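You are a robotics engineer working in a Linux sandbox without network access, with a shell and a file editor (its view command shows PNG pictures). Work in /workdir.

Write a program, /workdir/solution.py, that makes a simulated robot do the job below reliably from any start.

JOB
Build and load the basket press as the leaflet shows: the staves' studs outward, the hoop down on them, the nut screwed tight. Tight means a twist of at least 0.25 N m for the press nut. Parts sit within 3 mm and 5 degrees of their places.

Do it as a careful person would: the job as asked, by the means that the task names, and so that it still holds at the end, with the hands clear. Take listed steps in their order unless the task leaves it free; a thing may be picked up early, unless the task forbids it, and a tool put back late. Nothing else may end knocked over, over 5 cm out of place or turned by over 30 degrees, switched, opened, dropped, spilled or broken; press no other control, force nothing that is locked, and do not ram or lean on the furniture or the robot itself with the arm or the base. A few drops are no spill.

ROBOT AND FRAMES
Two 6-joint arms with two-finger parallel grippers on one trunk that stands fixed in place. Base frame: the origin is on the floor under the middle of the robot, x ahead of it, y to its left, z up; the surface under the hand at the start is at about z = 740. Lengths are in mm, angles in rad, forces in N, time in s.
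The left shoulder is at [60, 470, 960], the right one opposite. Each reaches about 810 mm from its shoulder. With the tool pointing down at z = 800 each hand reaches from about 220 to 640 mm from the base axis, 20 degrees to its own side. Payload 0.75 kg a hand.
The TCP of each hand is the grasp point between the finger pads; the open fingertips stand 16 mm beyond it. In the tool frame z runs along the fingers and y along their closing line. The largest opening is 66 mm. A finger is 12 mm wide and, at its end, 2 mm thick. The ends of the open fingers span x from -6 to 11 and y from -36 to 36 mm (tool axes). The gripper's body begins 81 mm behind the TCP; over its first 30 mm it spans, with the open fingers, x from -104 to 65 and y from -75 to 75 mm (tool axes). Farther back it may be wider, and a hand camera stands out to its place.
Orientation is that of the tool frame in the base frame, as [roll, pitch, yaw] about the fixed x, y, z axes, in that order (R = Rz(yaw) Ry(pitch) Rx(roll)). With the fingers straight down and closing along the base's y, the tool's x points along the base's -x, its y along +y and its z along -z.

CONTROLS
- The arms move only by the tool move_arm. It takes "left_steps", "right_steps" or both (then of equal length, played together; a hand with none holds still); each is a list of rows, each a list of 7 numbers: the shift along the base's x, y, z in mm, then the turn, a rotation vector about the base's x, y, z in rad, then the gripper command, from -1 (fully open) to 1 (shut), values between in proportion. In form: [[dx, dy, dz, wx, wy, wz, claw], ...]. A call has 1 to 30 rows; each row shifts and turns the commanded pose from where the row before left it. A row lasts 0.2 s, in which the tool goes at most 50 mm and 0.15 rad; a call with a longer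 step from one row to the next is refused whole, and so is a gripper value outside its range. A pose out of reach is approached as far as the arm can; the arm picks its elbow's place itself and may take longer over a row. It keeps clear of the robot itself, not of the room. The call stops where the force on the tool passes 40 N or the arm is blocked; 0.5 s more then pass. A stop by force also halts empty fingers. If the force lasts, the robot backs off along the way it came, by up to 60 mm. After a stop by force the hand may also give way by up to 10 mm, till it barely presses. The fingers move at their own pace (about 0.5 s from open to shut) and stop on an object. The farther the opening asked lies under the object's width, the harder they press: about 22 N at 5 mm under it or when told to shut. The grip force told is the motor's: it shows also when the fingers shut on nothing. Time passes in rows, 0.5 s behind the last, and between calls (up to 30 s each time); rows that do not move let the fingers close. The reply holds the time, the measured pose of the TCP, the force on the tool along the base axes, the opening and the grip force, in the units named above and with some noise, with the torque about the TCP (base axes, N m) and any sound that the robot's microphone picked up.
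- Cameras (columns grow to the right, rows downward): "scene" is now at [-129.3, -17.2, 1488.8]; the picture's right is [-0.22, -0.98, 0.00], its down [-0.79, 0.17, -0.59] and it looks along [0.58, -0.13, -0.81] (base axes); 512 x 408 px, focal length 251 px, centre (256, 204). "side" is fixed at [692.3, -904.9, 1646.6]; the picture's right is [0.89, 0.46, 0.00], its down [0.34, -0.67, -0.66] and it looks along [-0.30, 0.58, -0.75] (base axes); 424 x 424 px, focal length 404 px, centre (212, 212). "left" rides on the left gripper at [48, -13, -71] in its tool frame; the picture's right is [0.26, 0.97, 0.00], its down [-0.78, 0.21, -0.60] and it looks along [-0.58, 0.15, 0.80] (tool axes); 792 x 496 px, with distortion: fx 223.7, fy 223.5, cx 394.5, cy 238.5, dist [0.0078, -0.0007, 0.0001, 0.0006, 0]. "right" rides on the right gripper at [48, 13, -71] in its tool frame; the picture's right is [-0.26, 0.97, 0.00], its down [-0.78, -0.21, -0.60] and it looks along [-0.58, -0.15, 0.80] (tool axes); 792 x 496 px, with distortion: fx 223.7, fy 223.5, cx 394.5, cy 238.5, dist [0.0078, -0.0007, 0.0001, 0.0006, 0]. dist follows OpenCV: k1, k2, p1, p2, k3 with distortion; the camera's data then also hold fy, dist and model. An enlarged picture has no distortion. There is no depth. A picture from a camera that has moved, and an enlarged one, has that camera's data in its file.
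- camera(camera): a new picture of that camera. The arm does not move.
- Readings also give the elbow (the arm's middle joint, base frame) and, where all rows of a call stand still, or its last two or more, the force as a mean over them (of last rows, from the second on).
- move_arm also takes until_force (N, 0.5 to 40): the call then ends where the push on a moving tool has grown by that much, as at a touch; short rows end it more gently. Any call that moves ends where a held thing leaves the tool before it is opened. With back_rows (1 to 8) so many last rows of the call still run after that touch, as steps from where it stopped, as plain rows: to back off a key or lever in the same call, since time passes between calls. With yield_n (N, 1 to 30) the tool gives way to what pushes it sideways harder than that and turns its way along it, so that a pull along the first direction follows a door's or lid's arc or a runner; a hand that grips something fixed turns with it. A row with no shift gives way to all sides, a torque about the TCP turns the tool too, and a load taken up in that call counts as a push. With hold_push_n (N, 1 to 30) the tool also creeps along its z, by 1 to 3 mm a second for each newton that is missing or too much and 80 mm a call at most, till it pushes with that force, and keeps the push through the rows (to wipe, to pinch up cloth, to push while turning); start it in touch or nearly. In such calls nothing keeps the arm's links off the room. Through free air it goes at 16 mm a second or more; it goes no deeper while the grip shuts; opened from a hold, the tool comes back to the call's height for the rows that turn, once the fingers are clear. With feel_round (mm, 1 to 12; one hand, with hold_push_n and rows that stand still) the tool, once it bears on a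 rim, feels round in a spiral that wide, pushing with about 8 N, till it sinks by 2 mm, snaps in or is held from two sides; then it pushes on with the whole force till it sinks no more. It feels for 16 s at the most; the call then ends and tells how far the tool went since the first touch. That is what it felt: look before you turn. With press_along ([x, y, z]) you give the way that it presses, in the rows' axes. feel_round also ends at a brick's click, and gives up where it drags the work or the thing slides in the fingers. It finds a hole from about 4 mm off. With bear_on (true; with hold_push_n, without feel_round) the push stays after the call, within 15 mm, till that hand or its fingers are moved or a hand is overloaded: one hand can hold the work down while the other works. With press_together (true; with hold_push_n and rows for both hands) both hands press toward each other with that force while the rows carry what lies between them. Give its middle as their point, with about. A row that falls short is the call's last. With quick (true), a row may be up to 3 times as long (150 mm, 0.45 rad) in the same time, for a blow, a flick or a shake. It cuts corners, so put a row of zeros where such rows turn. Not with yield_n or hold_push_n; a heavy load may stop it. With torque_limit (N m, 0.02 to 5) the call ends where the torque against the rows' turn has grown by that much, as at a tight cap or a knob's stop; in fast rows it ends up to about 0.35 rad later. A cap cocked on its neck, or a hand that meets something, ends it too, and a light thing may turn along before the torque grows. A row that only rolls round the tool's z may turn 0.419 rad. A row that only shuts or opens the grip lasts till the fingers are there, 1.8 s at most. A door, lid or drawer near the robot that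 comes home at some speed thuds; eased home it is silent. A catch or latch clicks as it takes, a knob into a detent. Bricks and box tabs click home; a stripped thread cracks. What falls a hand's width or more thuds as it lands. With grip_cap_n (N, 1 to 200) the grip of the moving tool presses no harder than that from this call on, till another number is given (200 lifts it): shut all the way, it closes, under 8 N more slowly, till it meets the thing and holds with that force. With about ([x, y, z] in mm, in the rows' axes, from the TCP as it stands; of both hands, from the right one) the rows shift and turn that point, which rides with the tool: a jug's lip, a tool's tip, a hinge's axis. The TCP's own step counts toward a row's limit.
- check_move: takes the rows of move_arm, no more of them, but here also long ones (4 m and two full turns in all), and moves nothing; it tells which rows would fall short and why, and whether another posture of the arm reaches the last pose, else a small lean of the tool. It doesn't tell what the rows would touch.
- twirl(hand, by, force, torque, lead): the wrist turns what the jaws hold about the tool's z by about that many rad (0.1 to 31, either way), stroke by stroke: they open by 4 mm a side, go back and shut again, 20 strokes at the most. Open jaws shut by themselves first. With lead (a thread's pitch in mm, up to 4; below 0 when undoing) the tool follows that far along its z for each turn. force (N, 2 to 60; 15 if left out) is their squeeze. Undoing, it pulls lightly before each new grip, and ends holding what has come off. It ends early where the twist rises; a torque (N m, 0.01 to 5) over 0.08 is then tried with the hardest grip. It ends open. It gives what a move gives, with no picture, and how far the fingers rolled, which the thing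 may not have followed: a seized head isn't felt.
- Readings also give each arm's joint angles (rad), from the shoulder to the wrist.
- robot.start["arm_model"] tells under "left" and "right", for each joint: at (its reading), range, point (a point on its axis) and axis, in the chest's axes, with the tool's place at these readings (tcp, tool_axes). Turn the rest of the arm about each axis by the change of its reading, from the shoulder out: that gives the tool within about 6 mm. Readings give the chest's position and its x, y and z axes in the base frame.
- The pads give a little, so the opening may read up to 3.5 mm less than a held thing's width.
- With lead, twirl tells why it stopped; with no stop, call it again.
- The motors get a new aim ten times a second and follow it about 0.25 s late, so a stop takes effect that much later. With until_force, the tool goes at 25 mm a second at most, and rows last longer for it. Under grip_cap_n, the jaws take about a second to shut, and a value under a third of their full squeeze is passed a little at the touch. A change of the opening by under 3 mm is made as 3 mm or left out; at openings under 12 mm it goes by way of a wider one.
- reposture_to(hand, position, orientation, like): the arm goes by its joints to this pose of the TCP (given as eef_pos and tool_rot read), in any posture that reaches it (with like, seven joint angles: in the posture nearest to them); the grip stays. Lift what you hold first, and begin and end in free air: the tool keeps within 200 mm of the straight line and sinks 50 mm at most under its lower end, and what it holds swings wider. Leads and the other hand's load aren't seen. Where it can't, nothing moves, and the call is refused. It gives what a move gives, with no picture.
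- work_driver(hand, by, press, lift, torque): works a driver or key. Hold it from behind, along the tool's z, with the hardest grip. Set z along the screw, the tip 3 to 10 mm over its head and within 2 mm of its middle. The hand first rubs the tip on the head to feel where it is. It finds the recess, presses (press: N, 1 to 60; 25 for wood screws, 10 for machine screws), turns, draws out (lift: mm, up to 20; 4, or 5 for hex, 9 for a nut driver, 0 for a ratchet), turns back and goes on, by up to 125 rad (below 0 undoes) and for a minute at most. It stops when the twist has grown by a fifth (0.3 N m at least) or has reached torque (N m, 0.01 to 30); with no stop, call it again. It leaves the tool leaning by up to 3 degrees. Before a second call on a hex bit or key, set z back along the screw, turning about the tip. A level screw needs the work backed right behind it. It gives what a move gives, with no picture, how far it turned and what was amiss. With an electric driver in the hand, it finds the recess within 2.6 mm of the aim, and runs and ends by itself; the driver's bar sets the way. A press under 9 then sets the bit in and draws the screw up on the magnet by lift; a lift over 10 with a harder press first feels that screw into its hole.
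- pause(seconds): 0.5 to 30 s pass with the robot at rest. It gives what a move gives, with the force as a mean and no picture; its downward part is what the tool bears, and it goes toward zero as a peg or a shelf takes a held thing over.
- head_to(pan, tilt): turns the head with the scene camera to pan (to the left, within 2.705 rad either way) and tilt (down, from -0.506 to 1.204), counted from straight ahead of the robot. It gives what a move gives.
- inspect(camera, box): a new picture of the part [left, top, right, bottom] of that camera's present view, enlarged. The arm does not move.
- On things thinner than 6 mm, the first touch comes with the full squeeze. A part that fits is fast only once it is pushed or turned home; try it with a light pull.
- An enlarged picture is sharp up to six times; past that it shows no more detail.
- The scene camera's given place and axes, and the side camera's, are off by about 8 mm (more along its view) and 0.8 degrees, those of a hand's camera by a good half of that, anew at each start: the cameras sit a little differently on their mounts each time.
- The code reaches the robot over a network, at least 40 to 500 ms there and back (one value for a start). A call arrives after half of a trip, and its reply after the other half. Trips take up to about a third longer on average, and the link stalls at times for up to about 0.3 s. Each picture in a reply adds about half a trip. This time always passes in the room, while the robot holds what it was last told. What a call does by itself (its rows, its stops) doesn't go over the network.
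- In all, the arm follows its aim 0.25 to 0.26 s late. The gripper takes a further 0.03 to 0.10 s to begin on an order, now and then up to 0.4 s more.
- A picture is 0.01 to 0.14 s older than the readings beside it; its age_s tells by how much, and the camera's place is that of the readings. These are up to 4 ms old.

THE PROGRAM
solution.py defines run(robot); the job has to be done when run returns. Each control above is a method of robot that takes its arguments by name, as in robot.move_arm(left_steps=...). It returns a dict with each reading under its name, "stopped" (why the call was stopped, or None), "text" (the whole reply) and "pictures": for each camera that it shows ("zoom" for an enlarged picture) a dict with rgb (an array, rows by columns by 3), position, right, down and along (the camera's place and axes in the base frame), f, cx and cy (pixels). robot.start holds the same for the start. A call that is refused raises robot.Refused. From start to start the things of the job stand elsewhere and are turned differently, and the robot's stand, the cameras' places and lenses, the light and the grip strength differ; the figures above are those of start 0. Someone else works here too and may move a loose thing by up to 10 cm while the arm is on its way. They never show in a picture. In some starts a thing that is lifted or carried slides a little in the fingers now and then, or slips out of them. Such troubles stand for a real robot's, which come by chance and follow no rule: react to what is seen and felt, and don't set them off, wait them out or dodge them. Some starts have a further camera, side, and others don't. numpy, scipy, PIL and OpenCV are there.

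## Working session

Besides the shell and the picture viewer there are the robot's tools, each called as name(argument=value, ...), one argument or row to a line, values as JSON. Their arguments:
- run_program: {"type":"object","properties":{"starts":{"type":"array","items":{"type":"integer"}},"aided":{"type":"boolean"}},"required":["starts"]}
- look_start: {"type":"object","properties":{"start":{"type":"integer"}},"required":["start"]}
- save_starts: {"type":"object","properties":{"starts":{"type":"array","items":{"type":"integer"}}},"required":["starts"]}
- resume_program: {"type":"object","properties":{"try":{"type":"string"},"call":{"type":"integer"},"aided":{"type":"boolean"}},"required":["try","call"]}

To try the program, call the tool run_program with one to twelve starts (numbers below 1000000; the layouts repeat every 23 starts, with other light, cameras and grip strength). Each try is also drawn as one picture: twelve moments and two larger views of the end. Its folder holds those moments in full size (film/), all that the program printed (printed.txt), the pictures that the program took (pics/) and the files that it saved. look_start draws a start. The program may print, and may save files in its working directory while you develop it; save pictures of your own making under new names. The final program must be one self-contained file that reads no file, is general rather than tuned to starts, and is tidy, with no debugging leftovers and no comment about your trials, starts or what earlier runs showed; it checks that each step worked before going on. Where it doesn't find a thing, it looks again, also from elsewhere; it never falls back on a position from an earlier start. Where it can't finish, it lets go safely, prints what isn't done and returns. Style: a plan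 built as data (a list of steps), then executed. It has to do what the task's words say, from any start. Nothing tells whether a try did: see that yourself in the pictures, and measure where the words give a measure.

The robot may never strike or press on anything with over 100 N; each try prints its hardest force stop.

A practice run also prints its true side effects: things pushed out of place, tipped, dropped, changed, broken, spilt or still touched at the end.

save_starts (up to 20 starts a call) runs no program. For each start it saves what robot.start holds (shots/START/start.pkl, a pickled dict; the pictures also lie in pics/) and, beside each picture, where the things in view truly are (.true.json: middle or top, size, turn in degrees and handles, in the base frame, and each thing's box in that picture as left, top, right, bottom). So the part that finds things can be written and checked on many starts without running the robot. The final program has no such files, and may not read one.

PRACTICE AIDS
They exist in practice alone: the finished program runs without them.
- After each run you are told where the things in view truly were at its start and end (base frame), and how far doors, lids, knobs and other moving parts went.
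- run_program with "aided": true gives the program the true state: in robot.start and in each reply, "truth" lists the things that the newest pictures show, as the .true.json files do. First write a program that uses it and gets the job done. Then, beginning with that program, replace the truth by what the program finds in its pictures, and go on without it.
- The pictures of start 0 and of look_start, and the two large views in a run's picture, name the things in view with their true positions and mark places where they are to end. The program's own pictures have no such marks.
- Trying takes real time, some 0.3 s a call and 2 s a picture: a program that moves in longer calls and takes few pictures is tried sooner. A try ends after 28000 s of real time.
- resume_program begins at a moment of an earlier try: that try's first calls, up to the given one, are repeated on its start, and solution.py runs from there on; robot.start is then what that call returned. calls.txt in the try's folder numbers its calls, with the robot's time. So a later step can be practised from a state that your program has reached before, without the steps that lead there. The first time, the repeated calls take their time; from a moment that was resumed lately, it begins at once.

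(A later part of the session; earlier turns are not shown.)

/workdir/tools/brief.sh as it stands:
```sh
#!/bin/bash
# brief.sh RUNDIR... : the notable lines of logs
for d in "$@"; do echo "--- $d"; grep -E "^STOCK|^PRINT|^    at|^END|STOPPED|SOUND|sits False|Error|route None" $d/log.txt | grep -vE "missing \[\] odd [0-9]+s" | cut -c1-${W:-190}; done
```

```bash
cd /workdir && tools/brief.sh runs/062_start152 | head -70; grep -n "def nudge" -A48 core.py
```

```text
--- runs/062_start152
STOCK 2 9 views missing [] odd stave[359.  20. 740.]~parcel[101.  51.  -0.  -0.   0. -54.] stave[ 320. -520.  739.]~board[ 76.  57.  -1.  -0.  -1. 129.] 92s
STOCK 3 9 views missing [] odd stave[359.  20. 740.]~parcel[101.  51.   0.  -0.   0. -54.] stave[ 320. -521.  739.]~board[ 76.  57.  -1.  -1.  -1. 129.] 53s
STOCK 4 9 views missing [] odd stave[359.  20. 740.]~parcel[102.  51.  -0.  -0.   0. -54.] stave[ 320. -520.  740.]~board[ 76.  57.  -0.  -1.  -1. 129.] 50s
STOCK 5 9 views missing [] odd stave[359.  19. 740.]~parcel[102.  51.  -0.  -0.  -0. -54.] stave[ 320. -521.  740.]~board[ 76.  57.   0.  -1.  -1. 129.] 92s
   STOPPED 392 stopped in row 5 (left hand): the held thing left the tool; the commanded pose is now the measured one
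      sits False [ 0.8  2.4 -0.4  0.2  0.3  0.5]
      sits False [-0.9 -1.4  0.5  0.1  0.   1.8]
      sits False [ 0.3  1.8 -0.5 -0.4 -0.1  0.7]
      sits False [-0.7 -2.   0.4  0.2 -0.7  0. ]
   STOPPED 1092 stopped in row 5 (right hand): the torque grew by the amount asked; the commanded pose is now the measured one
PRINT The press is built and the nut is tight.
END 1115 calls t=2359 real 1700
1848:    def nudge(self, parts):
1849-        """Where none of some parts can be taken as it lies, stand one up or push it into the open; tells if so."""
1850-        ways = [best_nudge(self.arms, thing, self.obstacles(thing), self.bench) for thing in parts]
1851-        if all(np.isinf(way[0]) for way in ways):
1852-            return False
1853-        _, thing, arm, tools = min(ways, key=lambda way: way[0])
1854-        self.travel(arm, backed(tools[0], 70), 40)
1855-        self.locate(arm, thing)
1856-        cost, _, _, tools = best_nudge([arm], thing, self.obstacles(thing), self.bench)
1857-        if np.isinf(cost):
1858-            return False
1859-        self.travel(arm, backed(tools[0], 48), 0.1)
1860-        if not self.settle(arm, shift(z=5) @ tools[0], PAD, 2, 2, step=5):
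1861-            raise Trouble(f"the fingertips do not get to the {thing.kind}")
1862-        self.lower(arm, shift(z=-5) @ tools[0], 2)
1863-        path = arm.solve(tools)
1864-        self.play(arm, path[1:] - path[0] + arm.aim)
1865-        self.glide(arm, backed(arm.tool(), 48))
1866-        self.take_stock()
1867-        return True
1868-
1869-    def make_room(self, parts):
1870-        """Carry off the nearest loose thing that hems in one of some parts."""
1871-        aprons = [(APRON, levelled(part.frame(), BENCH)) for part in parts]
1872-        nearby = [(length((thing.frame() - where)[:2, 3]), thing) for thing, (_, where) in product(self.things, aprons)
1873-                  if thing.seat is None and thing not in parts]
1874-        for distance, thing in sorted(nearby, key=lambda entry: entry[0]):
1875-            move, _ = self.choose([thing] if distance < 160 else [], 0, (1, 2), aprons)
1876-            if move:
1877-                return self.carry_out(move)
1878-        raise Trouble("no part for this step can be reached")
1879-
1880-    def fetch(self):
1881-        """Bring within easy reach what stands far behind the press."""
1882-        for thing in 2 * [thing for thing in self.things if thing.kind != "parcel"]:
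1883-            move, _ = self.choose([thing] if self.shut_off(thing) else [], 0, (1, 2))
1884-            if move:
1885-                self.carry_out(move)
1886-
1887-    def fill(self, kind, left):
1888-        """Seat parts of a kind till so many seats are left, by way of the bench where one grasp will not do."""
1889-        for _ in range(10):
1890-            seats = self.open_seats(kind)
1891-            if len(seats) <= left:
1892-                return
1893-            loose = [thing for thing in self.things if thing.seat is None]
1894-            astray = [thing for thing in loose if overlap(thing.body(), (BASKET, self.press))]
1895-            parts = [thing for thing in loose if thing.kind == kind]
1896-            if astray:
```

```bash
cd /workdir && cat src/9_job.py
```

```text
# ---------------------------------------------------------------- the job

SEATED = (2, 2, 1, 0.015, 0.015, 0.04)             # how a part that was let go may stand from its seat
PROBES = 1.2 * np.array([(0, 0), (0, 0), (-1, 0), (1, 0), (0, 1), (0, -1), (0, 0), (-1, 1), (1, -1), (-1, -1), (1, 1)])
DOUBT = {"board": 0.0, "block": 0.6}               # what a look with the head camera adds to a part's leeway
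BASKET = Shape([lathe((78, FLOOR), (78, 168), (30, SPINDLE), sides=12)], 10)
APRON = Bulk([lathe((140, 0), (140, 10), sides=12)])  # the bench round a part that is hemmed in


def stages(thing, more):
    """How a part may be set down when it is to get to its seat in so many more moves."""
    kind, now = KINDS[thing.kind], rest_of(thing.kind, thing.where)
    if more == 1:
        return [SAME] + kind.tips * (now is not SAME)
    return [now] + [rest for rest in kind.rests[1:] if rest[2, 2] > now[2, 2] + 0.3]


def holds(arm):
    """Whether the fingers are still kept apart by their load."""
    return arm.load is not None and arm.width > 0.4 * arm.load.grasp.width


class Job(Survey):
    """The steps of building the press."""

    # ------------------------------------------------------------ choosing

    def seat_poses(self, kind, seat):
        return self.press @ KINDS[kind].seats[seat] @ KINDS[kind].twins

    def open_seats(self, kind):
        """The numbers of the empty seats, the one farthest from the right shoulder first."""
        taken = [thing.seat for thing in self.things if thing.kind == kind]
        reach = length((self.press @ KINDS[kind].seats - self.right.shoulder)[:, :2, 3])
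        return [k for k in np.argsort(-reach) if k not in taken]

    def choose(self, loose, seat, relays=(0, 1, 2), shunned=()):
        """Like cheapest, but of the moves for which there is a free way."""
        for _ in range(8):
            move, more = self.cheapest(loose, seat, relays, shunned)
            if not move:
                break
            arm, thing, grasp = move.arm, move.thing, KINDS[move.thing.kind].grasps[move.grasp]
            start = arm.solve(shift(z=LIFT) @ swivelled(thing.where @ grasp.pose, *move.swivel))
            load = Load(thing, grasp, inv(grasp.pose), None)
            if delivery(arm, start, load, move.goal, self.obstacles(thing), CARES[3:4]) is not None:
                break
            arm.tried.append((thing.kind, move.grasp))
        return move, more

    def cheapest(self, loose, seat, relays, shunned):
        """The best next move of one of some like parts toward a seat, and how many more it needs after that."""
        best, bound = (None, 0), np.inf
        goals = {thing: (self.seat_poses(thing.kind, seat), np.zeros(len(KINDS[thing.kind].twins))) for thing in loose}
        for more, thing in product(range(3), loose):
            obstacles, tired = self.obstacles(thing), 1.5 * thing.moves * more
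            if bound < (RELAY + 0.5 + 3 * (more > 1)) * more + tired or not len(goals[thing][0]):
                continue
            if more:
                found = [resting_places(arm, thing.kind, stage, *goals[thing], [*obstacles, *shunned], self.bench)
                         for arm in self.arms for stage in stages(thing, more)]
                goals[thing] = [np.concatenate(column) for column in zip(*found)]
            places, costs = goals[thing]
            for arm in self.arms if len(places) and more in relays else ():
                move = best_move(arm, thing, places, costs + tired, obstacles, bound)
                if move:
                    best, bound = (move, more), move.cost
        return best

    def shut_off(self, thing):
        """Whether the finished basket would make a thing much harder to take than it is now."""
        now, later = (min(taking(arm, thing, obstacles, 20)[0].min() for arm in self.arms)
                      for obstacles in (self.obstacles(thing), self.obstacles(*self.things) + [(BASKET, self.press)]))
        return later > now + 2

    # ------------------------------------------------------------ looking

    def locate(self, arm, thing, least=0.4):
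        """Find a thing anew with the hand camera; a loose one may also stand turned."""
        view, screens, frame = self.look(arm, thing.corners(), 18), self.screens(thing), thing.frame()
        tilt = 0.01 if thing.upright() else 0.04
        guesses = frame @ turn("z", np.arange(24 if thing.seat is None else 1) * PI / 12) @ inv(frame) @ thing.where
        fits = [hunt(view, [(thing.shape, guess)], frame, (5, 5, 1.5, tilt, tilt, 0.06), screens) for guess in guesses]
        best = max(range(len(fits)), key=lambda k: support(fits[k]))
        best = best if fits[best].share > max(0.5, fits[0].share + 0.08) else 0
        if fits[best].share < least:
            raise Trouble(f"a {thing.kind} is not where it should be")
        if fits[best].share > 0.4:
            thing.where = fits[best].motion @ guesses[best]
            thing.where = facing([view.reduced(2)], thing, screens, 15)

    def in_hand(self, arm, margin=12):
        """Measure how the load sits in the fingers, where it may slide and swing; gives the view if it shows that."""
        thing, grasp, held, _ = arm.load
        if not holds(arm):
            raise Trouble(f"the {thing.kind} has left the fingers")
        thing.where = arm.tool() @ held
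        view, screens, pads = self.look(arm, thing.corners(), margin), self.screens(thing), arm.tool() @ shift(*PAD)
        between = inv(grasp.pose @ shift(*PAD))

        def fitted(picture, where, *effort):
            slip = inv(pads) @ where @ inv(between)
            flat = pads @ shift(slip[0, 3], 0, slip[2, 3]) @ turn("y", np.arctan2(slip[0, 2], slip[0, 0])) @ between
            fit = align([picture], [(thing.shape, flat)], pads, IN_HAND, screens, *effort, start=where @ inv(flat))
            return fit._replace(motion=fit.motion @ flat)

        best = fitted(view, thing.where, (16, 8, 4))
        if best.count < 70:
            return view
        if best.share < 0.52:
            small = view.reduced(3)
            fits = [fitted(small, pads @ turn("y", swing) @ inv(pads) @ shift(z=-slide) @ thing.where, (8, 4), 16)
                    for swing, slide in product(np.arange(-8, 9) * 0.14, (0, 7, 14))]
            other = max((fitted(view, fit.motion, (8, 4)) for fit in sorted(fits, key=support)[-4:]), key=support)
            best = other if other.share > 0.45 and support(other) > 1.25 * support(best) else best
        if best.share < 0.36 or support(best) < 16:
            return None
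        thing.where, arm.load = best.motion, arm.load._replace(held=inv(arm.tool()) @ best.motion)
        return view

    def watch(self, arm, margin=12):
        """Like in_hand, where the load has to be seen."""
        view = self.in_hand(arm, margin)
        if not view:
            raise Trouble(f"the {arm.load.thing.kind} is not seen well in the fingers")
        return view

    def gauge(self, arm, seat):
        """Look at the load and the press together; gives the seat as it lies for this arm here."""
        return self.seen_seat(self.watch(arm, 22), arm.load.thing, seat)

    def seen_seat(self, view, thing, seat, bare=False):
        """A seat as it lies in a view with a thing before it, going by the press and, unless bare, the parts in it."""
        press, *parts = self.assembly(thing)
        screens = [(*thing.body(), 1.5)] + [(*body, 1.0) for body in parts if bare]
        fit = align([view], [press] if bare else [press, *parts], seat, (1.5, 1.5, 0.7, 0.004, 0.004, 0.004), screens)
        return fit.motion @ seat if fit.share > 0.3 else seat

    # ------------------------------------------------------------ handling

    def pick(self, move, lift=LIFT):
        """Take a thing up; tells False if it stands elsewhere than planned for."""
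        arm, thing, planned = move.arm, move.thing, move.thing.where
        grasp = KINDS[thing.kind].grasps[move.grasp]
        opening = spread_for(grasp, move.swivel)
        arm.tried.append((thing.kind, move.grasp))
        self.travel(arm, backed(swivelled(planned @ grasp.pose, *move.swivel)), opening + 16)
        self.locate(arm, thing)
        if apart(thing.shape, planned, thing.where) > 8:
            arm.tried.pop()
            return False
        tool = swivelled(thing.where @ grasp.pose, *move.swivel)
        self.glide(arm, backed(tool, 26), opening=opening)
        self.settle(arm, backed(tool, 26), PAD, 1.5)
        if not self.settle(arm, tool, PAD, 1.2, 1.2, step=4) and length((arm.tool() - tool)[:3, 3]) > 4:
            raise Trouble(f"the fingers do not get round the {thing.kind}")
        self.grip(arm, 0)
        angles = np.linspace(0, move.swivel[0], 9)
        askew = swivelled(thing.where @ grasp.pose, np.interp(arm.width, breadth(grasp, angles), angles))
        grasp = grasp._replace(pose=inv(thing.where) @ askew)
        arm.load = Load(thing, grasp, inv(grasp.pose), tool)
        self.glide(arm, shift(z=lift) @ tool)
        self.in_hand(arm)
        return True

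    def holding(self, arm, goal, x=0.0, y=0.0, z=0.0):
        """The tool's pose that holds the load at an offset from a goal, if the hand has room at that goal."""
        tool = parting(arm.load.thing.kind, goal) @ inv(arm.load.held)
        if (within_reach(arm.solve(tool)) < -0.06
                or np.isinf(crowding(arm, way_down(tool), arm.width, self.obstacles(arm.load.thing), -1.5))):
            raise Trouble(f"the {arm.load.thing.kind} has shifted too far in the fingers")
        return beside(goal, (x, y, z)) @ inv(arm.load.held)

    def release(self, arm):
        thing, grasp, held, _ = arm.load
        thing.where, arm.load = arm.tool() @ held, None
        self.relax(arm)
        self.grip(arm, grasp.width + 2 * LET_GO)
        self.glide(arm, backed(arm.tool(), 22), step=4)
        self.glide(arm, backed(arm.tool(), 26), opening=grasp.width + 2 * grasp.gap + 16)

    def set_down(self, arm, goal):
        """Stand the load on the bench."""
        thing = arm.load.thing
        self.watch(arm)
        self.glide(arm, self.holding(arm, goal, 0, 0, 7), step=5)
        goal = shift(*(arm.tool() @ arm.load.held - goal)[:2, 3]) @ goal
        self.glide(arm, self.holding(arm, goal, 0, 0, -3), step=2, free=False)
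        self.release(arm)
        thing.where = at_rest(thing.kind, goal)
        self.locate(arm, thing)

    def deliver(self, arm, goal):
        """Carry the load to just before its goal."""
        self.holding(arm, goal)
        stops = delivery(arm, arm.q, arm.load, goal, self.obstacles(arm.load.thing))
        if stops is None:
            raise Trouble(f"the {arm.load.thing.kind} cannot be brought to its place")
        self.sweep(arm, stops)

    def insert(self, arm, seat):
        """Lower the load into its seat; where it meets a rim or ends up aside, lift it and aim anew."""
        thing, grasp, held, _ = arm.load
        kind, sole = KINDS[thing.kind], thing.shape.corners[thing.shape.corners[:, 2] < 1]
        deeper = (carry(grasp.pose, PAD) - carry(inv(held), PAD))[2]
        drop = kind.drop + np.clip(deeper, 0, 2.5) * (kind.drop > 0)
        levels = [*np.arange(kind.gate - 7, max(drop, 1), -10), drop]
        berth = -kind.berth * unit(carry(inv(seat), self.press[:3, 3])[:2])
        goal, hover = self.gauge(arm, seat), kind.gate + 5
        for probe in PROBES:
            aside = (berth + probe) * (hover > kind.gate)
            self.settle(arm, self.holding(arm, goal, *aside, hover), arm.load.held[:3, 3], kind.slack, step=5)
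            for height in [height for height in levels if height < hover]:
                self.glide(arm, self.holding(arm, goal, *aside * (height > drop), height), step=3, free=False)
                goal = self.gauge(arm, seat)
                miss = inv(goal) @ thing.where
                if miss[2, 3] > max(height + 5, 4.5) or carry(miss, sole)[:, 2].max() > max(height, 0) + 8:
                    hover = kind.gate + 5
                    break
            else:
                if length(miss[:2, 3]) < kind.play and abs(miss[1, 0]) < 0.06:
                    return
                hover = max(5, drop + 3)
            self.glide(arm, shift(z=hover + 3 - miss[2, 3]) @ arm.tool(), step=5, free=False)
            goal = self.gauge(arm, seat)
        raise Trouble(f"the {thing.kind} does not go into its place")

    def confirm(self, camera, thing, seat, doubt=0.0):
        """Look at a part that was let go in its seat; tells whether it sits there, give or take some mm."""
        view = self.look(camera, thing.corners(), 22)
        goal = self.seen_seat(view, thing, seat, camera is self.scene)
        fit = align([view], [(thing.shape, goal)], goal @ shift(*thing.shape.middle), SEATED,
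                    self.screens(thing), (16, 8, 4))
        if fit.share < 0.3:
            return False
        miss = inv(goal) @ fit.motion @ goal
        sits = (length((carry(miss, thing.shape.middle) - thing.shape.middle)[:2]) < KINDS[thing.kind].leeway + doubt
                and miss[2, 3] < 3 and length(untwist(miss)[3:]) < 0.06)
        thing.where = seat @ (levelled(miss, 0) if sits else miss)
        return sits

    def carry_out(self, move, seat=None):
        """Take a part to the bench, or to the seat with that number."""
        if self.pick(move):
            self.deliver(move.arm, move.goal)
            if seat is None:
                self.set_down(move.arm, move.goal)
            else:
                self.insert(move.arm, move.goal)
                self.release(move.arm)
                move.thing.seat = seat if self.confirm(move.arm, move.thing, move.goal) else None
            move.thing.moves += 1
            move.arm.tried.clear()

    def lead_home(self, hoop):
        """Lead a hoop that has stuck or gone aside on the staves to its place, by its higher ear; tells if it tried."""
        arm, seat = self.right, min(self.seat_poses("hoop", 0), key=lambda where: apart(hoop.shape, where, hoop.where))
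        if apart(hoop.shape, seat, hoop.where) > 22:
            return False
        costs, swivels = taking(arm, hoop, self.obstacles(hoop), 20)
        costs -= [carry(hoop.where @ grasp.pose, PAD)[2] / 4 for grasp in KINDS["hoop"].grasps]
        k = np.argmin(costs)
        if np.isfinite(costs[k]) and self.pick(Move(costs[k], hoop, arm, k, swivels[k], seat), 1):
            for height in (3, -1.5):
                self.glide(arm, self.holding(arm, self.gauge(arm, seat), 0, 0, height), step=3, free=False)
            self.release(arm)
            hoop.seat = 0 if self.confirm(arm, hoop, seat) else None
        return np.isfinite(costs[k])

    def nudge(self, parts):
        """Where none of some parts can be taken as it lies, stand one up or push it into the open; tells if so."""
        ways = [best_nudge(self.arms, thing, self.obstacles(thing), self.bench) for thing in parts]
        if all(np.isinf(way[0]) for way in ways):
            return False
        _, thing, arm, tools = min(ways, key=lambda way: way[0])
        self.travel(arm, backed(tools[0], 70), 40)
        self.locate(arm, thing)
        cost, _, _, tools = best_nudge([arm], thing, self.obstacles(thing), self.bench)
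        if np.isinf(cost):
            return False
        self.travel(arm, backed(tools[0], 48), 0.1)
        if not self.settle(arm, shift(z=5) @ tools[0], PAD, 2, 2, step=5):
            raise Trouble(f"the fingertips do not get to the {thing.kind}")
        self.lower(arm, shift(z=-5) @ tools[0], 2)
        path = arm.solve(tools)
        self.play(arm, path[1:] - path[0] + arm.aim)
        self.glide(arm, backed(arm.tool(), 48))
        self.take_stock()
        return True

    def make_room(self, parts):
        """Carry off the nearest loose thing that hems in one of some parts."""
        aprons = [(APRON, levelled(part.frame(), BENCH)) for part in parts]
        nearby = [(length((thing.frame() - where)[:2, 3]), thing) for thing, (_, where) in product(self.things, aprons)
                  if thing.seat is None and thing not in parts]
        for distance, thing in sorted(nearby, key=lambda entry: entry[0]):
            move, _ = self.choose([thing] if distance < 160 else [], 0, (1, 2), aprons)
            if move:
                return self.carry_out(move)
        raise Trouble("no part for this step can be reached")

    def fetch(self):
        """Bring within easy reach what stands far behind the press."""
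        for thing in 2 * [thing for thing in self.things if thing.kind != "parcel"]:
            move, _ = self.choose([thing] if self.shut_off(thing) else [], 0, (1, 2))
            if move:
                self.carry_out(move)

    def fill(self, kind, left):
        """Seat parts of a kind till so many seats are left, by way of the bench where one grasp will not do."""
        for _ in range(10):
            seats = self.open_seats(kind)
            if len(seats) <= left:
                return
            loose = [thing for thing in self.things if thing.seat is None]
            astray = [thing for thing in loose if overlap(thing.body(), (BASKET, self.press))]
            parts = [thing for thing in loose if thing.kind == kind]
            if astray:
                parts = [max(astray, key=lambda thing: thing.frame()[2, 3])]
                seats.sort(key=lambda k: length((self.seat_poses(kind, k)[0] - parts[0].frame())[:2, 3]))
            due = all(thing.kind == kind for thing in parts)
            if due and astray and kind == "hoop" and self.lead_home(parts[0]):
                continue
            move, more = self.choose(parts, seats[0]) if due else self.choose(parts, 0, (1, 2))
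            if move:
                self.carry_out(move, None if more else seats[0])
            elif not self.nudge(parts):
                self.make_room(parts)
        raise Trouble(f"a {kind} does not get to its place")

    def unshifted(self):
        """Look at the boards and blocks with the head camera; what has shifted, or lies on such, counts as loose."""
        self.park()
        layers = [thing for thing in self.things if thing.kind in DOUBT]
        shifted = [thing for thing in layers if not self.confirm(
            self.scene, thing, self.seat_poses(thing.kind, thing.seat)[0], DOUBT[thing.kind])]
        for thing in layers:
            if thing in shifted or thing.kind == "block" and any(other.kind == "board" for other in shifted):
                thing.seat = None
        return not shifted

    def set_nut(self):
        """Set the nut on the spindle, once the boards and blocks, which nothing holds till then, are in place."""
        for left in (2, 1, 0):
            self.fill("board", 0)
            self.fill("block", 0)
            if not left or self.unshifted():
                break
        self.fill("nut", 0)

    def tighten(self):
        """Screw the nut down by half turns till it bears on the blocks with the twist asked for."""
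        arm, nut = self.right, next(thing for thing in self.things if thing.kind == "nut")
        opening, idle = HUB_GRASP.width + 2 * HUB_GRASP.gap, [0.1]
        for _ in range(40):
            self.travel(arm, backed(stroke(arm, nut.where)[0], 30), opening)
            self.locate(arm, nut, 0.3)
            local = inv(self.press) @ nut.where
            nut.where = self.press @ levelled(local, local[2, 3])
            tools = stroke(arm, nut.where)
            self.travel(arm, backed(tools[0], 30), opening)
            self.settle(arm, tools[0], PAD, 1.5, 1.5, step=4)
            self.grip(arm, 0)
            if abs(arm.width - HUB_GRASP.width) > 4:
                raise Trouble("the fingers have missed the nut's hub")
            before, goal = arm.q[5], np.median(idle) + TIGHT
            aims = arm.solve(shift(z=-2.5) @ tools) - arm.lag.at(arm.q, 0)
            if self.play(arm, [*aims[1:], aims[-1]], torque_limit=0.3):
                for _ in range(45):
                    if arm.torque < goal and arm.aim[5] < JOINT_HIGH[5]:
                        self.play(arm, [arm.aim + (0, 0, 0, 0, 0, 0.015)] * 2)
            else:
                idle.append(min(arm.torque, 0.3))
            twist_felt, turned = arm.torque, arm.q[5] - before
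            self.relax(arm)
            self.grip(arm, opening)
            self.glide(arm, backed(arm.tool(), 30), step=5)
            nut.where = nut.where @ turn("z", -turned) @ shift(z=-turned * PITCH / (2 * PI))
            if twist_felt >= goal:
                if local[2, 3] > NUT_HOME + 4:
                    raise Trouble("the nut has seized above the blocks")
                return
        raise Trouble("the nut does not draw tight")

    # ------------------------------------------------------------ after trouble

    def put_back(self, arm):
        """Lower the load where it was taken, or short of that if the way there is barred."""
        origin = arm.load.origin
        if length((arm.tool() - origin)[:2, 3]) > 12:
            self.glide(arm, raised(arm, arm.tool()), step=5, free=False)
            with suppress(Trouble):
                self.travel(arm, raised(arm, origin))
        if length((arm.tool() - origin)[:2, 3]) > 12:
            origin = shift(z=origin[2, 3] - arm.tool()[2, 3]) @ arm.tool()
        if holds(arm):
            self.lower(arm, origin)

    def let_go(self):
        """Put back what a hand still holds; open the hand and draw it back."""
        for arm in self.arms:
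            if holds(arm):
                self.put_back(arm)
            if arm.load or arm.tool()[2, 3] < BENCH + SPINDLE + 30:
                arm.load = None
                self.relax(arm)
                self.grip(arm, max(arm.opening, arm.width + 2 * LET_GO))
                self.glide(arm, backed(arm.tool(), 35), step=5, free=False)

    def attempt(self, action, arguments):
        """Carry out a step; after trouble, free the hands, look anew and try again. Tells if it is done."""
        for tries in range(TRIES):
            try:
                if tries:
                    self.let_go()
                    if self.bench:
                        self.take_stock(turned=tries > 1)
                getattr(self, action)(*arguments)
                return True
            except (Trouble, self.robot.Refused) as trouble:
                print(f"Trouble: {trouble}")
        return False

    def withdraw(self):
        for action in (self.let_go, self.let_go, self.park):
            try:
                action()
            except (Trouble, self.robot.Refused) as trouble:
                print(f"Trouble: {trouble}")


def seating(words, kind):
    """A step for each seat of a kind of part."""
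    return [(words, "fill", kind, left) for left in reversed(range(len(KINDS[kind].seats)))]


TRIES = 10
PLAN = [
    ("find the press", "find_fixtures"),
    ("calibrate the cameras and arms", "calibrate"),
    ("find the parts", "take_stock"),
    ("fetch the parts from behind the press", "fetch"),
    *seating("load the parcels", "parcel"),
    *seating("stand the staves in their slots, studs outward", "stave"),
    *seating("lower the hoop onto the studs", "hoop"),
    *seating("lay in the half boards", "board"),
    *seating("lay on the blocks", "block"),
    ("set the nut on the spindle", "set_nut"),
    ("screw the nut tight", "tighten"),
]


def run(robot):
    job = Job(robot)
    for number, (_, action, *arguments) in enumerate(PLAN):
        if not job.attempt(action, arguments):
            print("Not done:", "; ".join(dict.fromkeys(step[0] for step in PLAN[number:])))
            break
    else:
        print("The press is built and the nut is tight.")
    job.withdraw()
```

```bash
cd /workdir && awk 'NR<=140' runs/062_start152/log.txt | cut -c1-190 | sed -n 1,140p; grep -n "def best_nudge" -B3 -A42 core.py
```

```text
## 0 find_fixtures t=0
FIX [('press', array([ 428., -138.,   90.])), ('rack', array([478., 143.,  90.]))]
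## 14 calibrate t=9
   15 sighting 0.74/389 [ 0.2  0.7  3.  -0.  -0.  -0.1]
   16 sighting 0.89/225 [-0.6  0.4 -1.   0.2 -0.2  0. ]
   19 sighting 0.32/391 [-17.2   4.9  11.    0.6  -2.2   4.9]
   21 sighting 0.46/398 [-17.6  -6.3 -13.2  -2.   -0.7  -4.9]
   23 sighting 0.79/391 [20.7 23.9 19.9  2.4 -3.2  5.3]
   25 sighting 0.77/390 [-0.1 -2.2 -1.   1.  -0.5  0.2]
   28 sighting 0.73/390 [-8.  11.5 -3.5  1.1 -0.5 -1.5]
   30 sighting 0.76/391 [-1.   1.9 -1.1  0.8 -0.1  0.3]
   32 sighting 0.82/392 [ 0.1  0.9 -1.   0.2 -0.3  0. ]
   35 sighting 0.83/226 [ 1.   2.5 -0.   0.3 -0.3  0.1]
   38 sighting 0.78/230 [ 0.2 -0.6 -0.2  0.1 -0.2  0. ]
   40 sighting 0.89/227 [ 0.4 -0.5 -0.3  0.  -0.2  0.1]
   43 sighting 0.78/393 [ 0.9  3.8 -5.5  1.8  0.8  0.5]
   46 sighting 0.79/397 [ 3.4 -1.4  2.  -0.8 -0.5  0.9]
   48 sighting 0.70/392 [-4.4  1.1  5.4 -0.5  0.7 -0.1]
   50 sighting 0.74/390 [-0.6 -0.3  0.5 -0.1  0.2  0.1]
   54 sighting 0.83/228 [-0.6  0.6 -1.1  0.   0.  -0.1]
   56 sighting 0.78/227 [-0.6  0.3 -0.5 -0.   0.  -0. ]
   59 sighting 0.79/228 [ 0.7  0.2 -0.6 -0.2  0.   0. ]
   61 sighting 0.83/222 [ 0.4  0.3 -0.5  0.9 -0.1  0. ]
   64 sighting 0.82/225 [-0.3 -0.3 -0.1  0.  -0.1  0.1]
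CAL 20 median 0.18 max [ 0.5  0.5 10.2  0.6  0.6  0.5  0.3  0.5  0.5  0.5  0.5  0.3  0.6  0.4  0.3  0.2  0.3  0.4  1.2  0.6] [ 432.34 -149.23   -0.03]
## 64 take_stock t=170
STOCK 1 9 views missing [] odd 97s
## 105 fetch t=232
## 105 fill parcel 1 t=232
== 105 parcel 1 right from [323. 127. 740.] to [ 460. -149.  790.] more 0 cost 1.6 w 36.4 pad [15.  0. 71.] lean 30 swivel 0.00 0 1.6s
   110 locate 0.60/250 [-0.8  0.4  1.1  1.  -0.   0.4] | 0.17/233 [ 0.4  8.5 -0.1 -0.1  0.2 -2.8] | 0.18/230 [-0.9  8.9  0.5  0.1  0.2 -2. ] | 0.23/242 [-7.6 18.4  3.   0.4 -0.4  0.2]
      grip 115 w 36.5 F [1.9 2.  0.2]
   117 in_hand 0.57/229 [-1.1  0.3  0.7  0.4  0.9 -0.3]
   119 gauge 0.60/232 [ 1.3  0.2 -0.3  0.5 -0.8 -0.3] | 0.83/387 [ 0.3  0.2  0.1 -0.1 -0.1  0. ]
      off [ 0.9 14.8 32.6 -0.   0.7  0.3] held [ 0.1  0.6 -0.4  0.6 -0.1 -0. ] w 36.5 F [ 4.8  3.3 -3.7]
   123 gauge 0.59/199 [ 0.3  0.2  0.4  0.3  0.1 -0.3] | 0.84/374 [ 0.   0.3 -0.  -0.1  0.   0.1]
      off [ 2.   0.1  8.6 -0.1 -0.7  0.1] held [ 0.2  0.2 -0.9  0.4 -0.2  0.1] w 36.5 F [ 0.2  0.3 -0.5]
   125 gauge 0.61/194 [-0.5  0.2 -0.2  0.1  0.  -0.3] | 0.83/375 [-0.1  0.3 -0.1 -0.1  0.   0. ]
      off [ 0.3  0.2  0.4  0.1 -0.2  0.1] held [-0.1  0.1 -0.5  0.3 -0.2  0.2] w 36.5 F [ 0.  -1.   3.3]
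   130 confirm 0.86/371 [ 0.1  0.  -0.1 -0.1  0.  -0. ] | 0.68/212 [ 1.   0.2  0.   0.1  0.6 -0.2]
      sits True [ 0.5  0.3  0.   0.   0.  -0.2]
## 130 fill parcel 0 t=311
== 130 stave 0 left from [620. 202. 739.] to [360.  20. 740.] more 1 cost 2.9 w 10 pad [ 0.  0. 92.] lean 15 swivel 0.00 0 1.8s
   133 locate 0.77/227 [-0.3 -1.1  0.8 -0.4 -0.  -0.7] | 0.51/227 [-0.4  3.9 -1.9 -0.2 -0.3 -0.3] | 0.50/226 [  0.3   4.2  -0.1  -0.1  -0.5 -15.1] | 0.33/222 [-10.8   7.8   1.1  -0.3  -0.1  
      grip 138 w 9.0 F [-3.1  1.1  0.6]
   140 in_hand 0.78/210 [ 0.2  0.1  0.1 -0.3  0.2 -0. ]
   142 in_hand 0.77/212 [ 0.4 -0.5 -0.4 -0.2  0.1  0.4]
   149 locate 0.77/231 [ 0.1  1.3 -0.4  0.  -0.1  0. ] | 0.51/233 [-1.1  7.2 -0.7  0.2 -0.3  2.1] | 0.36/226 [-6.5  8.3  0.2  0.2 -0.2  1.7] | 0.35/224 [-10.4   7.6   1.1   0.1  -0.1  -6.1]
== 149 stave 0 right from [558.  -3. 740.] to [ 320. -520.  740.] more 1 cost 3.7 w 10 pad [ 0.  0. 92.] lean 30 swivel 0.00 0 0.9s
   152 locate 0.76/243 [ 0.3  0.4 -0.   0.3 -0.   0.6] | 0.76/243 [  0.3   0.4  -0.1   0.3   0.  -14.3] | 0.19/238 [ 3.8  1.5  0.6  0.1  0.2 -5.7] | 0.21/244 [-10.5  -1.9  -0.2  -0.    0.3  
      grip 156 w 9.0 F [-5.2 -4.6 -0.2]
   158 in_hand 0.73/219 [-0.4  0.   0.3 -0.5  0.3 -0.1]
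   160 in_hand 0.72/222 [ 0.  -0.3  0.1 -0.3  0.2 -0.2]
   167 locate 0.79/243 [ 0.3 -0.4 -1.  -0.  -0.  -0.3] | 0.33/241 [ 2.5 -4.5 -0.8 -0.1 -0.   0.8] | 0.27/243 [ -9.9   1.2   1.1   0.   -0.1 -11.5] | 0.21/243 [-6.5  0.7 -0.2 -0.  -0.1  1.1]
   170 locate 0.59/180 [ 1.  -0.3 -0.1  0.1  0.6  1.1] | 0.58/180 [  0.9  -0.3  -0.1   0.    0.6 -13.8] | 0.43/240 [ -2.3 -15.9   2.6  -0.5  -0.4  -0.5] | 0.38/199 [  0.9 -19.3  -0.1  -0.6  
STOCK 2 9 views missing [] odd stave[359.  20. 740.]~parcel[101.  51.  -0.  -0.   0. -54.] stave[ 320. -520.  739.]~board[ 76.  57.  -1.  -0.  -1. 129.] 92s
   223 locate 0.59/176 [ 0.7 -0.6  0.3 -0.2  0.4  0.5] | 0.60/177 [  0.7  -0.7   0.3  -0.1   0.5 -14.1] | 0.33/207 [ -1.2 -17.6   0.5  -0.5  -0.    0.4] | 0.39/196 [  1.3 -20.3  -0.2  -0.5  
STOCK 3 9 views missing [] odd stave[359.  20. 740.]~parcel[101.  51.   0.  -0.   0. -54.] stave[ 320. -521.  739.]~board[ 76.  57.  -1.  -1.  -1. 129.] 53s
   273 locate 0.59/176 [ 1.1  0.5  0.5 -0.1  0.3 -0.2] | 0.59/177 [  0.9  -0.    0.5   0.1   0.5 -13.8] | 0.45/233 [ -4.4 -14.1   2.7  -0.2   0.2  -0.5] | 0.41/197 [  3.3 -20.6  -1.4   0.   
STOCK 4 9 views missing [] odd stave[359.  20. 740.]~parcel[102.  51.  -0.  -0.   0. -54.] stave[ 320. -520.  740.]~board[ 76.  57.  -0.  -1.  -1. 129.] 50s
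   326 locate 0.61/176 [ 0.8  1.2  0.7 -1.  -1.  -0.5] | 0.61/176 [  0.8   1.3   0.7  -0.8  -1.2 -15.4] | 0.44/240 [  1.1 -17.2   2.   -0.6  -0.4  -0.5] | 0.40/199 [  2.6 -19.7  -0.   -0.4  
STOCK 5 9 views missing [] odd stave[359.  19. 740.]~parcel[102.  51.  -0.  -0.  -0. -54.] stave[ 320. -521.  740.]~board[ 76.  57.   0.  -1.  -1. 129.] 92s
== 377 parcel 0 left from [651.  85. 740.] to [320. 100. 740.] more 1 cost 9.7 w 36.4 pad [ 0.  0. 76.] lean 45 swivel 0.67 4 2.6s
   380 locate 0.54/232 [ 1.  -1.7 -0.   0.5  0.8  0.9] | 0.54/233 [  0.8  -1.4   0.1   0.6   0.9 -13.4] | 0.31/233 [-9.2 10.9 -1.4 -0.4  0.5  0.2] | 0.35/239 [  2.9 -23.5  -0.7  -0.6   0.2  
      grip 383 w 49.1 F [-5.3  2.4  1.4]
   385 in_hand 0.30/239 [ 2.   1.9 -1.6  1.4  1.1 -3. ] | 0.09/109 [ 2.7 -1.4  3.   0.5  3.2  0.1] | 0.11/109 [ 2.8 -2.1  1.2  0.8  1.9  0.4] | 0.10/124 [ 4.9 -0.9  1.9  0.2  3.2  0.6]
   387 in_hand 0.57/241 [ 0.2  2.8 -0.4  2.9 -0.1 -2.7]
   STOPPED 392 stopped in row 5 (left hand): the held thing left the tool; the commanded pose is now the measured one
   394 locate 0.55/249 [ 2.6  8.  -0.7  0.1  0.2  0.3] | 0.34/235 [-5.3  7.5  0.7  0.2 -0.2  6.5] | 0.25/213 [-11.2  -6.5  -1.6   0.2  -0.2   5.2] | 0.29/242 [-9.8 -8.2 -0.6 -0.5  0.1 -0.3]
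== 394 parcel 0 right from [323. 108. 739.] to [ 405. -149.  790.] more 0 cost 1.5 w 36.4 pad [-15.   0.  71.] lean 30 swivel 0.00 0 0.9s
   399 locate 0.68/247 [ 1.8  3.3  0.9  0.1 -0.3  0.7] | 0.28/228 [-2.1 -0.6  0.6  0.3  0.1 -4.3] | 0.21/233 [ 2.9 16.2  1.1  0.1  0.  -3.5] | 0.30/229 [ -9.  -12.7  -2.8   0.1   0.2   0.8]
      grip 402 w 36.5 F [-2.  -5.3  1.9]
   404 in_hand 0.66/234 [-1.4 -0.4 -0.5 -0.3  0.2  0.5]
   407 gauge 0.63/227 [ 0.9  0.3  0.2 -0.3  0.1  0.4] | 0.76/516 [-0.1 -0.1  0.2  0.  -0.2  0.1]
      off [-2.7 17.  31.6 -0.4  0.5  0.2] held [ 0.   0.8  0.5  0.5  0.2 -0.2] w 36.5 F [1.3 1.4 0.1]
   412 gauge 0.61/201 [-0.1  0.2 -0.4 -0.5  0.3  0.6] | 0.76/494 [-0.1 -0.2  0.2  0.1 -0.2  0.1]
      off [-0.9 -0.4  8.1  0.3  0.5  0.2] held [-0.5  1.   0.8  0.7  0.5 -0.3] w 36.5 F [-0.2  0.5 -0.3]
   414 gauge 0.63/199 [ 0.3 -0.2  0.3 -0.2 -0.3  0.6] | 0.76/478 [ 0.1 -0.5  0.3  0.1 -0.3  0.1]
      off [ 0.7 -0.5 -0.2 -0.  -0.4  0.1] held [-0.2  0.2  0.5  0.5  0.2 -0.4] w 36.5 F [-1.4 -0.5  5.9]
   419 confirm 0.68/578 [ 0.  -0.1  0.  -0.1 -0.2 -0.1] | 0.69/211 [-0.7 -0.3 -0.1  0.1 -0.4  0.2]
      sits True [-0.4 -0.2  0.   0.   0.   0.2]
## 419 fill stave 7 t=954
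== 419 stave 7 right from [359.  19. 740.] to [ 473. -109.  790.] more 0 cost 1.1 w 10 pad [ 0.  0. 92.] lean 1 swivel 0.00 0 1.0s
   422 locate 0.66/186 [-0.3  1.   0.1  0.2  0.1  0. ] | 0.67/186 [ -0.3   1.    0.1   0.2   0.1 -15. ] | 0.15/198 [-3.4  3.1  0.7  0.1  0.2 -5.6] | 0.08/208 [-6.3 12.2  0.   0.5  0.2 -2. ]
      grip 426 w 9.0 F [1.3 1.9 6.1]
   428 in_hand 0.66/165 [-0.4  0.2  0.1 -0.4 -0.2 -0.4]
   431 gauge 0.83/161 [ 0.1 -0.1 -0.6 -0.2 -0.  -0.4] | 0.68/744 [ 0.3 -0.   0.  -0.2  0.1 -0.1]
      off [-3.2 16.5 38.3  0.1  0.3  0.3] held [ 0.6  0.2  0.4  0.2 -0.2  0.4] w 9.0 F [ 0.1  0.1 -1.6]
   436 gauge 0.84/148 [ 0.5 -0.1  0.3 -0.  -0.1 -0.4] | 0.63/620 [ 0.3  0.1  0.3 -0.   0.  -0.1]
      off [-0.4 -0.6  6.5 -0.5  0.   0.1] held [ 0.3 -0.1  0.2  0.  -0.3  0.4] w 9.0 F [2.2 1.5 1.1]
   438 gauge 0.85/141 [-0.3 -0.5 -0.1 -0.   0.1 -0.4] | 0.63/603 [ 0.6 -0.1  0.1 -0.  -0.  -0.1]
      off [-0.5  0.1 -0.2  0.   0.1 -0.1] held [ 0.5 -0.5  0.3  0.  -0.1  0.4] w 9.0 F [ 5.2  2.9 -1.2]
   443 confirm 0.66/671 [ 0.1 -0.   0.1 -0.   0.1 -0.1] | 0.85/181 [-0.4  0.2  0.   0.  -0.   0.1]
      sits True [-0.4  0.2  0.   0.   0.   0.1]
## 443 fill stave 6 t=1003
== 443 stave 6 right from [ 529. -276.  740.] to [ 489. -149.  790.] more 0 cost 1.1 w 10 pad [ 0.  0. 92.] lean 1 swivel 0.00 0 0.9s
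   445 locate 0.78/188 [ 0.6 -1.2 -1.3  0.4  0.   0.4] | 0.79/190 [  0.6  -1.2  -1.3   0.4   0.1 -14.6] | 0.17/198 [-0.9 -4.9 -0.3 -0.1 -0.1 -5.5] | 0.22/188 [-0.4 12.4 -0.3 -0.1 -0.1 10.7]
      grip 448 w 9.0 F [2.6 1.8 6.9]
   450 in_hand 0.81/165 [ 0.4 -0.6 -2.6 -0.1  0.1 -0.4]
   452 gauge 0.81/170 [ 0.2 -0.2 -0.3  0.  -0.2 -0.6] | 0.71/600 [ 0.1  0.2 -0.2 -0.   0.3 -0.2]
      off [ 0.8 18.7 35.9 -0.1 -0.8  0.4] held [-0.4 -0.3  2.9 -0.  -0.1  0.6] w 9.0 F [-4.6 -4.1 -0.7]
      settle False 5 [-0.6 -0.2  0.9 -0.1 -0.2 -0. ]
   459 gauge 0.84/149 [-0.2 -0.3  0.6  0.4 -0.4 -0.5] | 0.68/519 [ 0.2  0.2 -0.3 -0.   0.2 -0.2]
      off [ 0.3 -0.3  8.7 -0.3 -0.3  0. ] held [ 0.4 -0.9  2.3 -0.4 -0.5  0.5] w 9.0 F [-0.4 -0.6  2.1]
   461 gauge 0.84/143 [ 0.4  0.  -0.5  0.5 -0.1 -0.6] | 0.67/441 [-0.   0.3 -0.2 -0.1  0.1 -0.1]
      off [ 0.2 -0.2 -0.2 -0.2 -0.1  0.1] held [ 0.1 -0.8  2.8 -0.5 -0.6  0.6] w 9.0 F [-0.4 -0.5  6.7]
   466 confirm 0.71/657 [ 0.5 -0.1  0.2 -0.1  0.1 -0.1] | 0.77/183 [ 0.3 -0.4 -0.3 -0.  -0.3  0.2]
      sits True [ 0.5 -0.5  0.   0.   0.   0.2]
## 466 fill stave 5 t=1037
== 466 stave 0 right from [ 316. -129.  740.] to [432. -92. 790.] more 0 cost 1.1 w 10 pad [ 0.  0. 92.] lean 1 swivel 0.00 0 0.8s
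   470 locate 0.75/186 [-0.7 -0.4 -0.2  0.3  0.1  0.3] | 0.75/186 [ -0.7  -0.4  -0.2   0.3   0.1 -14.7] | 0.16/208 [-10.7   9.6   0.4   0.4   0.2  -2.4] | 0.10/198 [ 2.7 11.6 -0.2  1.3 -0.1 
      grip 473 w 9.0 F [0.4 0.4 5.5]
   475 in_hand 0.71/160 [-0.2 -0.1 -0.1 -0.1  0.4 -0.2]
   478 gauge 0.82/167 [ 0.9 -0.2 -0.6 -0.1  0.  -0.6] | 0.68/720 [-0.1  0.   0.1 -0.   0.   0.1]
      off [-0.8 18.4 36.9  0.1 -0.   0.2] held [-1.3 -0.   0.7  0.1  0.4  0.6] w 9.0 F [ 6.4  5.9 -0.6]
   482 gauge 0.77/150 [-0.2 -0.6  0.2  0.1 -0.  -0.3] | 0.71/532 [ 0.  -0.2  0.1 -0.  -0.   0.1]
      off [ 0.3 -0.4  8.2 -0.1 -0.1 -0.1] held [-1.  -0.8  0.5 -0.1  0.4  0.3] w 9.0 F [0.5 0.3 0.3]
   484 gauge 0.82/146 [ 0.1 -0.6  0.   0.   0.  -0.5] | 0.70/503 [ 0.2 -0.3  0.1 -0.1  0.  -0. ]
      off [ 0.3 -0.  -0.   0.  -0.1  0. ] held [-1.2 -0.6  0.5 -0.   0.4  0.5] w 9.0 F [0.3 0.7 7. ]
   489 confirm 0.67/759 [-0.1 -0.2  0.1  0.   0.   0.1] | 0.81/181 [ 0.6 -0.   0.   0.1 -0.2  0.1]
      sits True [0.8 0.  0.  0.  0.  0.1]
## 489 fill stave 4 t=1087
== 489 stave 5 right from [ 248. -108.  740.] to [ 473. -190.  790.] more 0 cost 1.1 w 10 pad [ 0.  0. 92.] lean 1 swivel 0.00 0 0.9s
   491 locate 0.69/193 [-0.8  0.3  0.4  0.3 -0.1 -0.1] | 0.69/193 [ -0.8   0.3   0.4   0.3  -0.  -15.1] | 0.25/203 [ 8.8  9.1 -0.3  0.2 -0.  -5.3] | 0.23/192 [-5.8  3.8  0.   0.2  0.1 11.1]
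      grip 494 w 9.0 F [-0.2  0.4  5.8]
   496 in_hand 0.76/164 [ 0.1  0.1 -0.8  0.5 -0.1 -0.1]
   499 gauge 0.78/167 [ 0.2 -0.2 -1.3  0.4  0.1 -0.4] | 0.69/569 [-0.   0.8 -0.1  0.   0.1  0.2]
      off [ 0.3 15.9 36.9 -0.4 -0.3  0.3] held [0.3 0.8 2.2 0.4 0.  0.4] w 9.0 F [ 0.2 -0.2  1.4]
   503 gauge 0.80/152 [ 0.3  0.4 -0.6  0.4 -0.4 -0.7] | 0.66/441 [ 0.2  0.4 -0.1 -0.3  0.2 -0. ]
      off [-0.1 -0.1  9.9  0.3  0.3  0.5] held [0.  0.2 2.8 0.4 0.4 0.7] w 9.0 F [ 0.6 -0.2  1.7]
   505 gauge 0.78/141 [ 0.1  0.4 -0.3  0.6 -0.3 -0.9] | 0.67/441 [ 0.3  0.6 -0.1 -0.2  0.2 -0. ]
      off [-1.2 -0.1  3.   0.   0.6  0.3] held [-0.4  0.5  3.1  0.6  0.7  0.9] w 9.0 F [-3.  -1.4  7.7]
   510 confirm 0.63/598 [ 0.2  0.3  0.1 -0.1 -0.1  0. ] | 0.75/169 [-0.1 -0.2  0.6 -0.   0.3 -0.1]
      sits True [-0.3 -0.2  0.   0.   0.  -0.1]
## 510 fill stave 3 t=1125
== 510 stave 1 right from [ 320. -521.  740.] to [ 392. -109.  790.] more 0 cost 1.1 w 10 pad [ 0.  0. 92.] lean 1 swivel 0.00 0 0.8s
   512 locate 0.72/182 [-0.3 -1.3 -1.1  0.7  0.2 -1. ] | 0.72/182 [ -0.3  -1.4  -1.1   0.7   0.3 -15.9] | 0.12/186 [ -9.3 -12.   -0.5  -1.   -0.6   0.1] | 0.20/186 [11.3 -9.9  1.   0.4  0.5 
      grip 515 w 9.0 F [-0.1 -0.2  8.3]
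   517 in_hand 0.64/166 [-0.6 -0.5  0.1 -0.2  0.5 -0.3]
   520 gauge 0.79/166 [ 0.8 -0.2 -0.5 -0.1 -0.1 -0.6] | 0.75/604 [-0.1 -0.1  0.   0.1 -0.1 -0. ]
1391-        yield 5, path, pose(at=np.outer(np.arange(4) * 15, along)) @ thing.where
1392-
1393-
1394:def best_nudge(arms, thing, obstacles, bench):
1395-    """The best way to move a part with the shut fingers' tip: cost, part, arm, and the tool's poses."""
1396-    best, points = (np.inf, thing, None, None), thing.shape.points[::4]
1397-    for cost, path, places in [*flicks(thing), *shoves(thing)]:
1398-        room = gaps(carry(places, points), np.zeros(len(points)), obstacles, 60.0, floor=0)
1399-        outside = bench.distance(carry(places, thing.shape.middle[None])[:, 0])
1400-        if room[1:].min() < min(2, room[0] - 1) or outside[-1] > max(0, outside[0] - 10):
1401-            continue
1402-        heading = turn("z", np.arctan2(*(path[-1] - path[0])[1::-1]))
1403-        for arm, lean, aside, spin in product(arms, np.arange(4) / 4, np.arange(-3, 4) / 4, np.arange(4) * PI / 2):
1404-            hand = heading @ turn("x", aside) @ turn("y", -lean if cost else lean) @ turn("z", spin) @ DOWN
1405-            tools = pose(hand[:3, :3], path) @ shift(-4.7, 0, -16)
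1406-            total = cost + strain(arm, tools).max() + 0.05 * (60 - room[-1]) + (lean == 0)
1407-            if total < best[0]:
1408-                total += crowding(arm, np.vstack([way_in(tools[0]), tools]), 0, obstacles, 7)
1409-                best = min(best, (total, thing, arm, tools), key=lambda way: way[0])
1410-    return best
1411-
1412-
1413-def viewpoints(arm, target, taken, count):
1414-    """Readings, unlike each other and those taken before, at which the hand camera looks down at a target."""
1415-    rng, chosen = np.random.default_rng(2), []
1416-    spin, lean, roll, distance = rng.uniform((-PI, 0, -PI, 260), (PI, 0.8, PI, 430), (3000, 4)).T
1417-    tools = turn("z", spin) @ turn("y", lean) @ turn("z", roll) @ DOWN
1418-    lens = tools @ arm.lens()
1419-    gaze = lens[:, :3, :3] @ unit(np.array([0, -0.62, 1]))
1420-    tools[:, :3, 3] = target - gaze * distance[:, None] - lens[:, :3, 3]
1421-    q, hand = arm.solve(tools), carry(tools, np.vstack([PALM.corners, (0, 0, 16), (65, 0, -70)]))
1422-    q = q[(within_reach(q) > 0.1) & (gaze[:, 2] < -0.6) & (hand[..., 1] * arm.side > -330).all(1)
1423-          & ((hand[..., 2] > BENCH + SPINDLE + 50) & (hand[..., 0] > 130) & (hand[..., 0] < 600)).all(1)]
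1424-    while len(q) and len(chosen) < count:
1425-        chosen.append(q[np.argmax(length((q[:, None] - [*taken, *chosen]) * (3, 2, 2, 1.5, 1.5, 0.6)).min(1))])
1426-    return sorted(chosen, key=lambda stop: stop[5])
1427-
1428-
1429-def stroke(arm, nut):
1430-    """Tool poses that turn the nut on by up to half a turn, leaning outward no more than the reach needs."""
1431-    hub, angles = pose(at=carry(nut, (0, 0, 16))), np.linspace(0, PI, 29)
1432-    outward = turn("z", np.arctan2(*(hub - arm.shoulder)[1::-1, 3]))
1433-    best = (0, [])
1434-    for lean, flip in product(np.arange(5) * 0.07, (SAME, HALF_TURN)):
1435-        tools = (hub @ outward @ turn("y", -lean) @ inv(hub @ outward) @ nut @ flip
1436-                 @ turn("z", -angles) @ shift(z=-angles * PITCH / (2 * PI)) @ HUB_GRASP.pose)
```

```bash
cd /workdir && sed -n 1370,1392p core.py; sed -n 168,182p runs/062_start152/calls.txt | cut -c1-260; ls runs/062_start152 | head -30; ls runs/062_start152 | grep -E "^o0(17|22|27|32|38)"
```

```text
    return places[room > 14], totals[room > 14]


def flicks(thing):
    """Ways (cost, fingertip's path, part's poses) to stand up a lying parcel, over the lower edge of an end."""
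    face = np.sign(thing.where[2, 1])
    for end in (-1, 1) if thing.kind == "parcel" and abs(thing.where[2, 1]) > 0.85 else ():
        foot = thing.where @ pose(np.array([(0, end * face, 0), (0, 0, face), (end, 0, 0)]),
                                  (0, -18.2 * face, 39.7 * (1 + end)))
        tipped = foot @ turn("y", np.linspace(0, np.arccos(-foot[2, 0]), 6))
        if foot[2, 0] < 0.15:
            path = [*carry(tipped[:-1], [(-11, 0, 39.5)]), carry(levelled(foot, foot[2, 3]), (48, 0, 24))]
            yield 0, np.vstack(path), tipped @ inv(foot) @ thing.where


def shoves(thing):
    """Like flicks: ways to push a part along the bench."""
    middle, corners = thing.frame()[:3, 3], thing.corners()
    for along in turn("z", np.arange(16) * PI / 8)[:, :3, 0] if corners[:, 2].min() < BENCH + 10 else ():
        rear = ((corners - middle) @ along).min()
        path = np.outer(rear + np.linspace(-22, 45, 16), along) + (*middle[:2], BENCH + 15)
        yield 5, path, pose(at=np.outer(np.arange(4) * 15, along)) @ thing.where

168 411.8 s move_arm
169 418.2 s move_arm
170 418.5 s inspect
171 422.6 s move_arm
172 425.3 s move_arm
173 426.4 s move_arm
174 427.5 s move_arm
175 428.5 s move_arm
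176 429.8 s move_arm
177 430.9 s move_arm
178 434.7 s move_arm
179 437.1 s move_arm
180 443.9 s move_arm
181 445.0 s move_arm
182 445.1 s inspect
calls.txt
film
film.png
log.txt
o0015_sighting.jpg
o0016_sighting.jpg
o0019_sighting.jpg
o0021_sighting.jpg
o0023_sighting.jpg
o0025_sighting.jpg
o0028_sighting.jpg
o0030_sighting.jpg
o0032_sighting.jpg
o0035_sighting.jpg
o0038_sighting.jpg
o0040_sighting.jpg
o0043_sighting.jpg
o0046_sighting.jpg
o0048_sighting.jpg
o0050_sighting.jpg
o0054_sighting.jpg
o0056_sighting.jpg
o0059_sighting.jpg
o0061_sighting.jpg
o0064_sighting.jpg
o0110_locate.jpg
o0117_in_hand.jpg
o0119_gauge.jpg
o0123_gauge.jpg
o0125_gauge.jpg
o0170_locate.jpg
o0223_locate.jpg
o0273_locate.jpg
o0326_locate.jpg
o0380_locate.jpg
o0385_in_hand.jpg
o0385b_in_hand.jpg
o0387_in_hand.jpg
```

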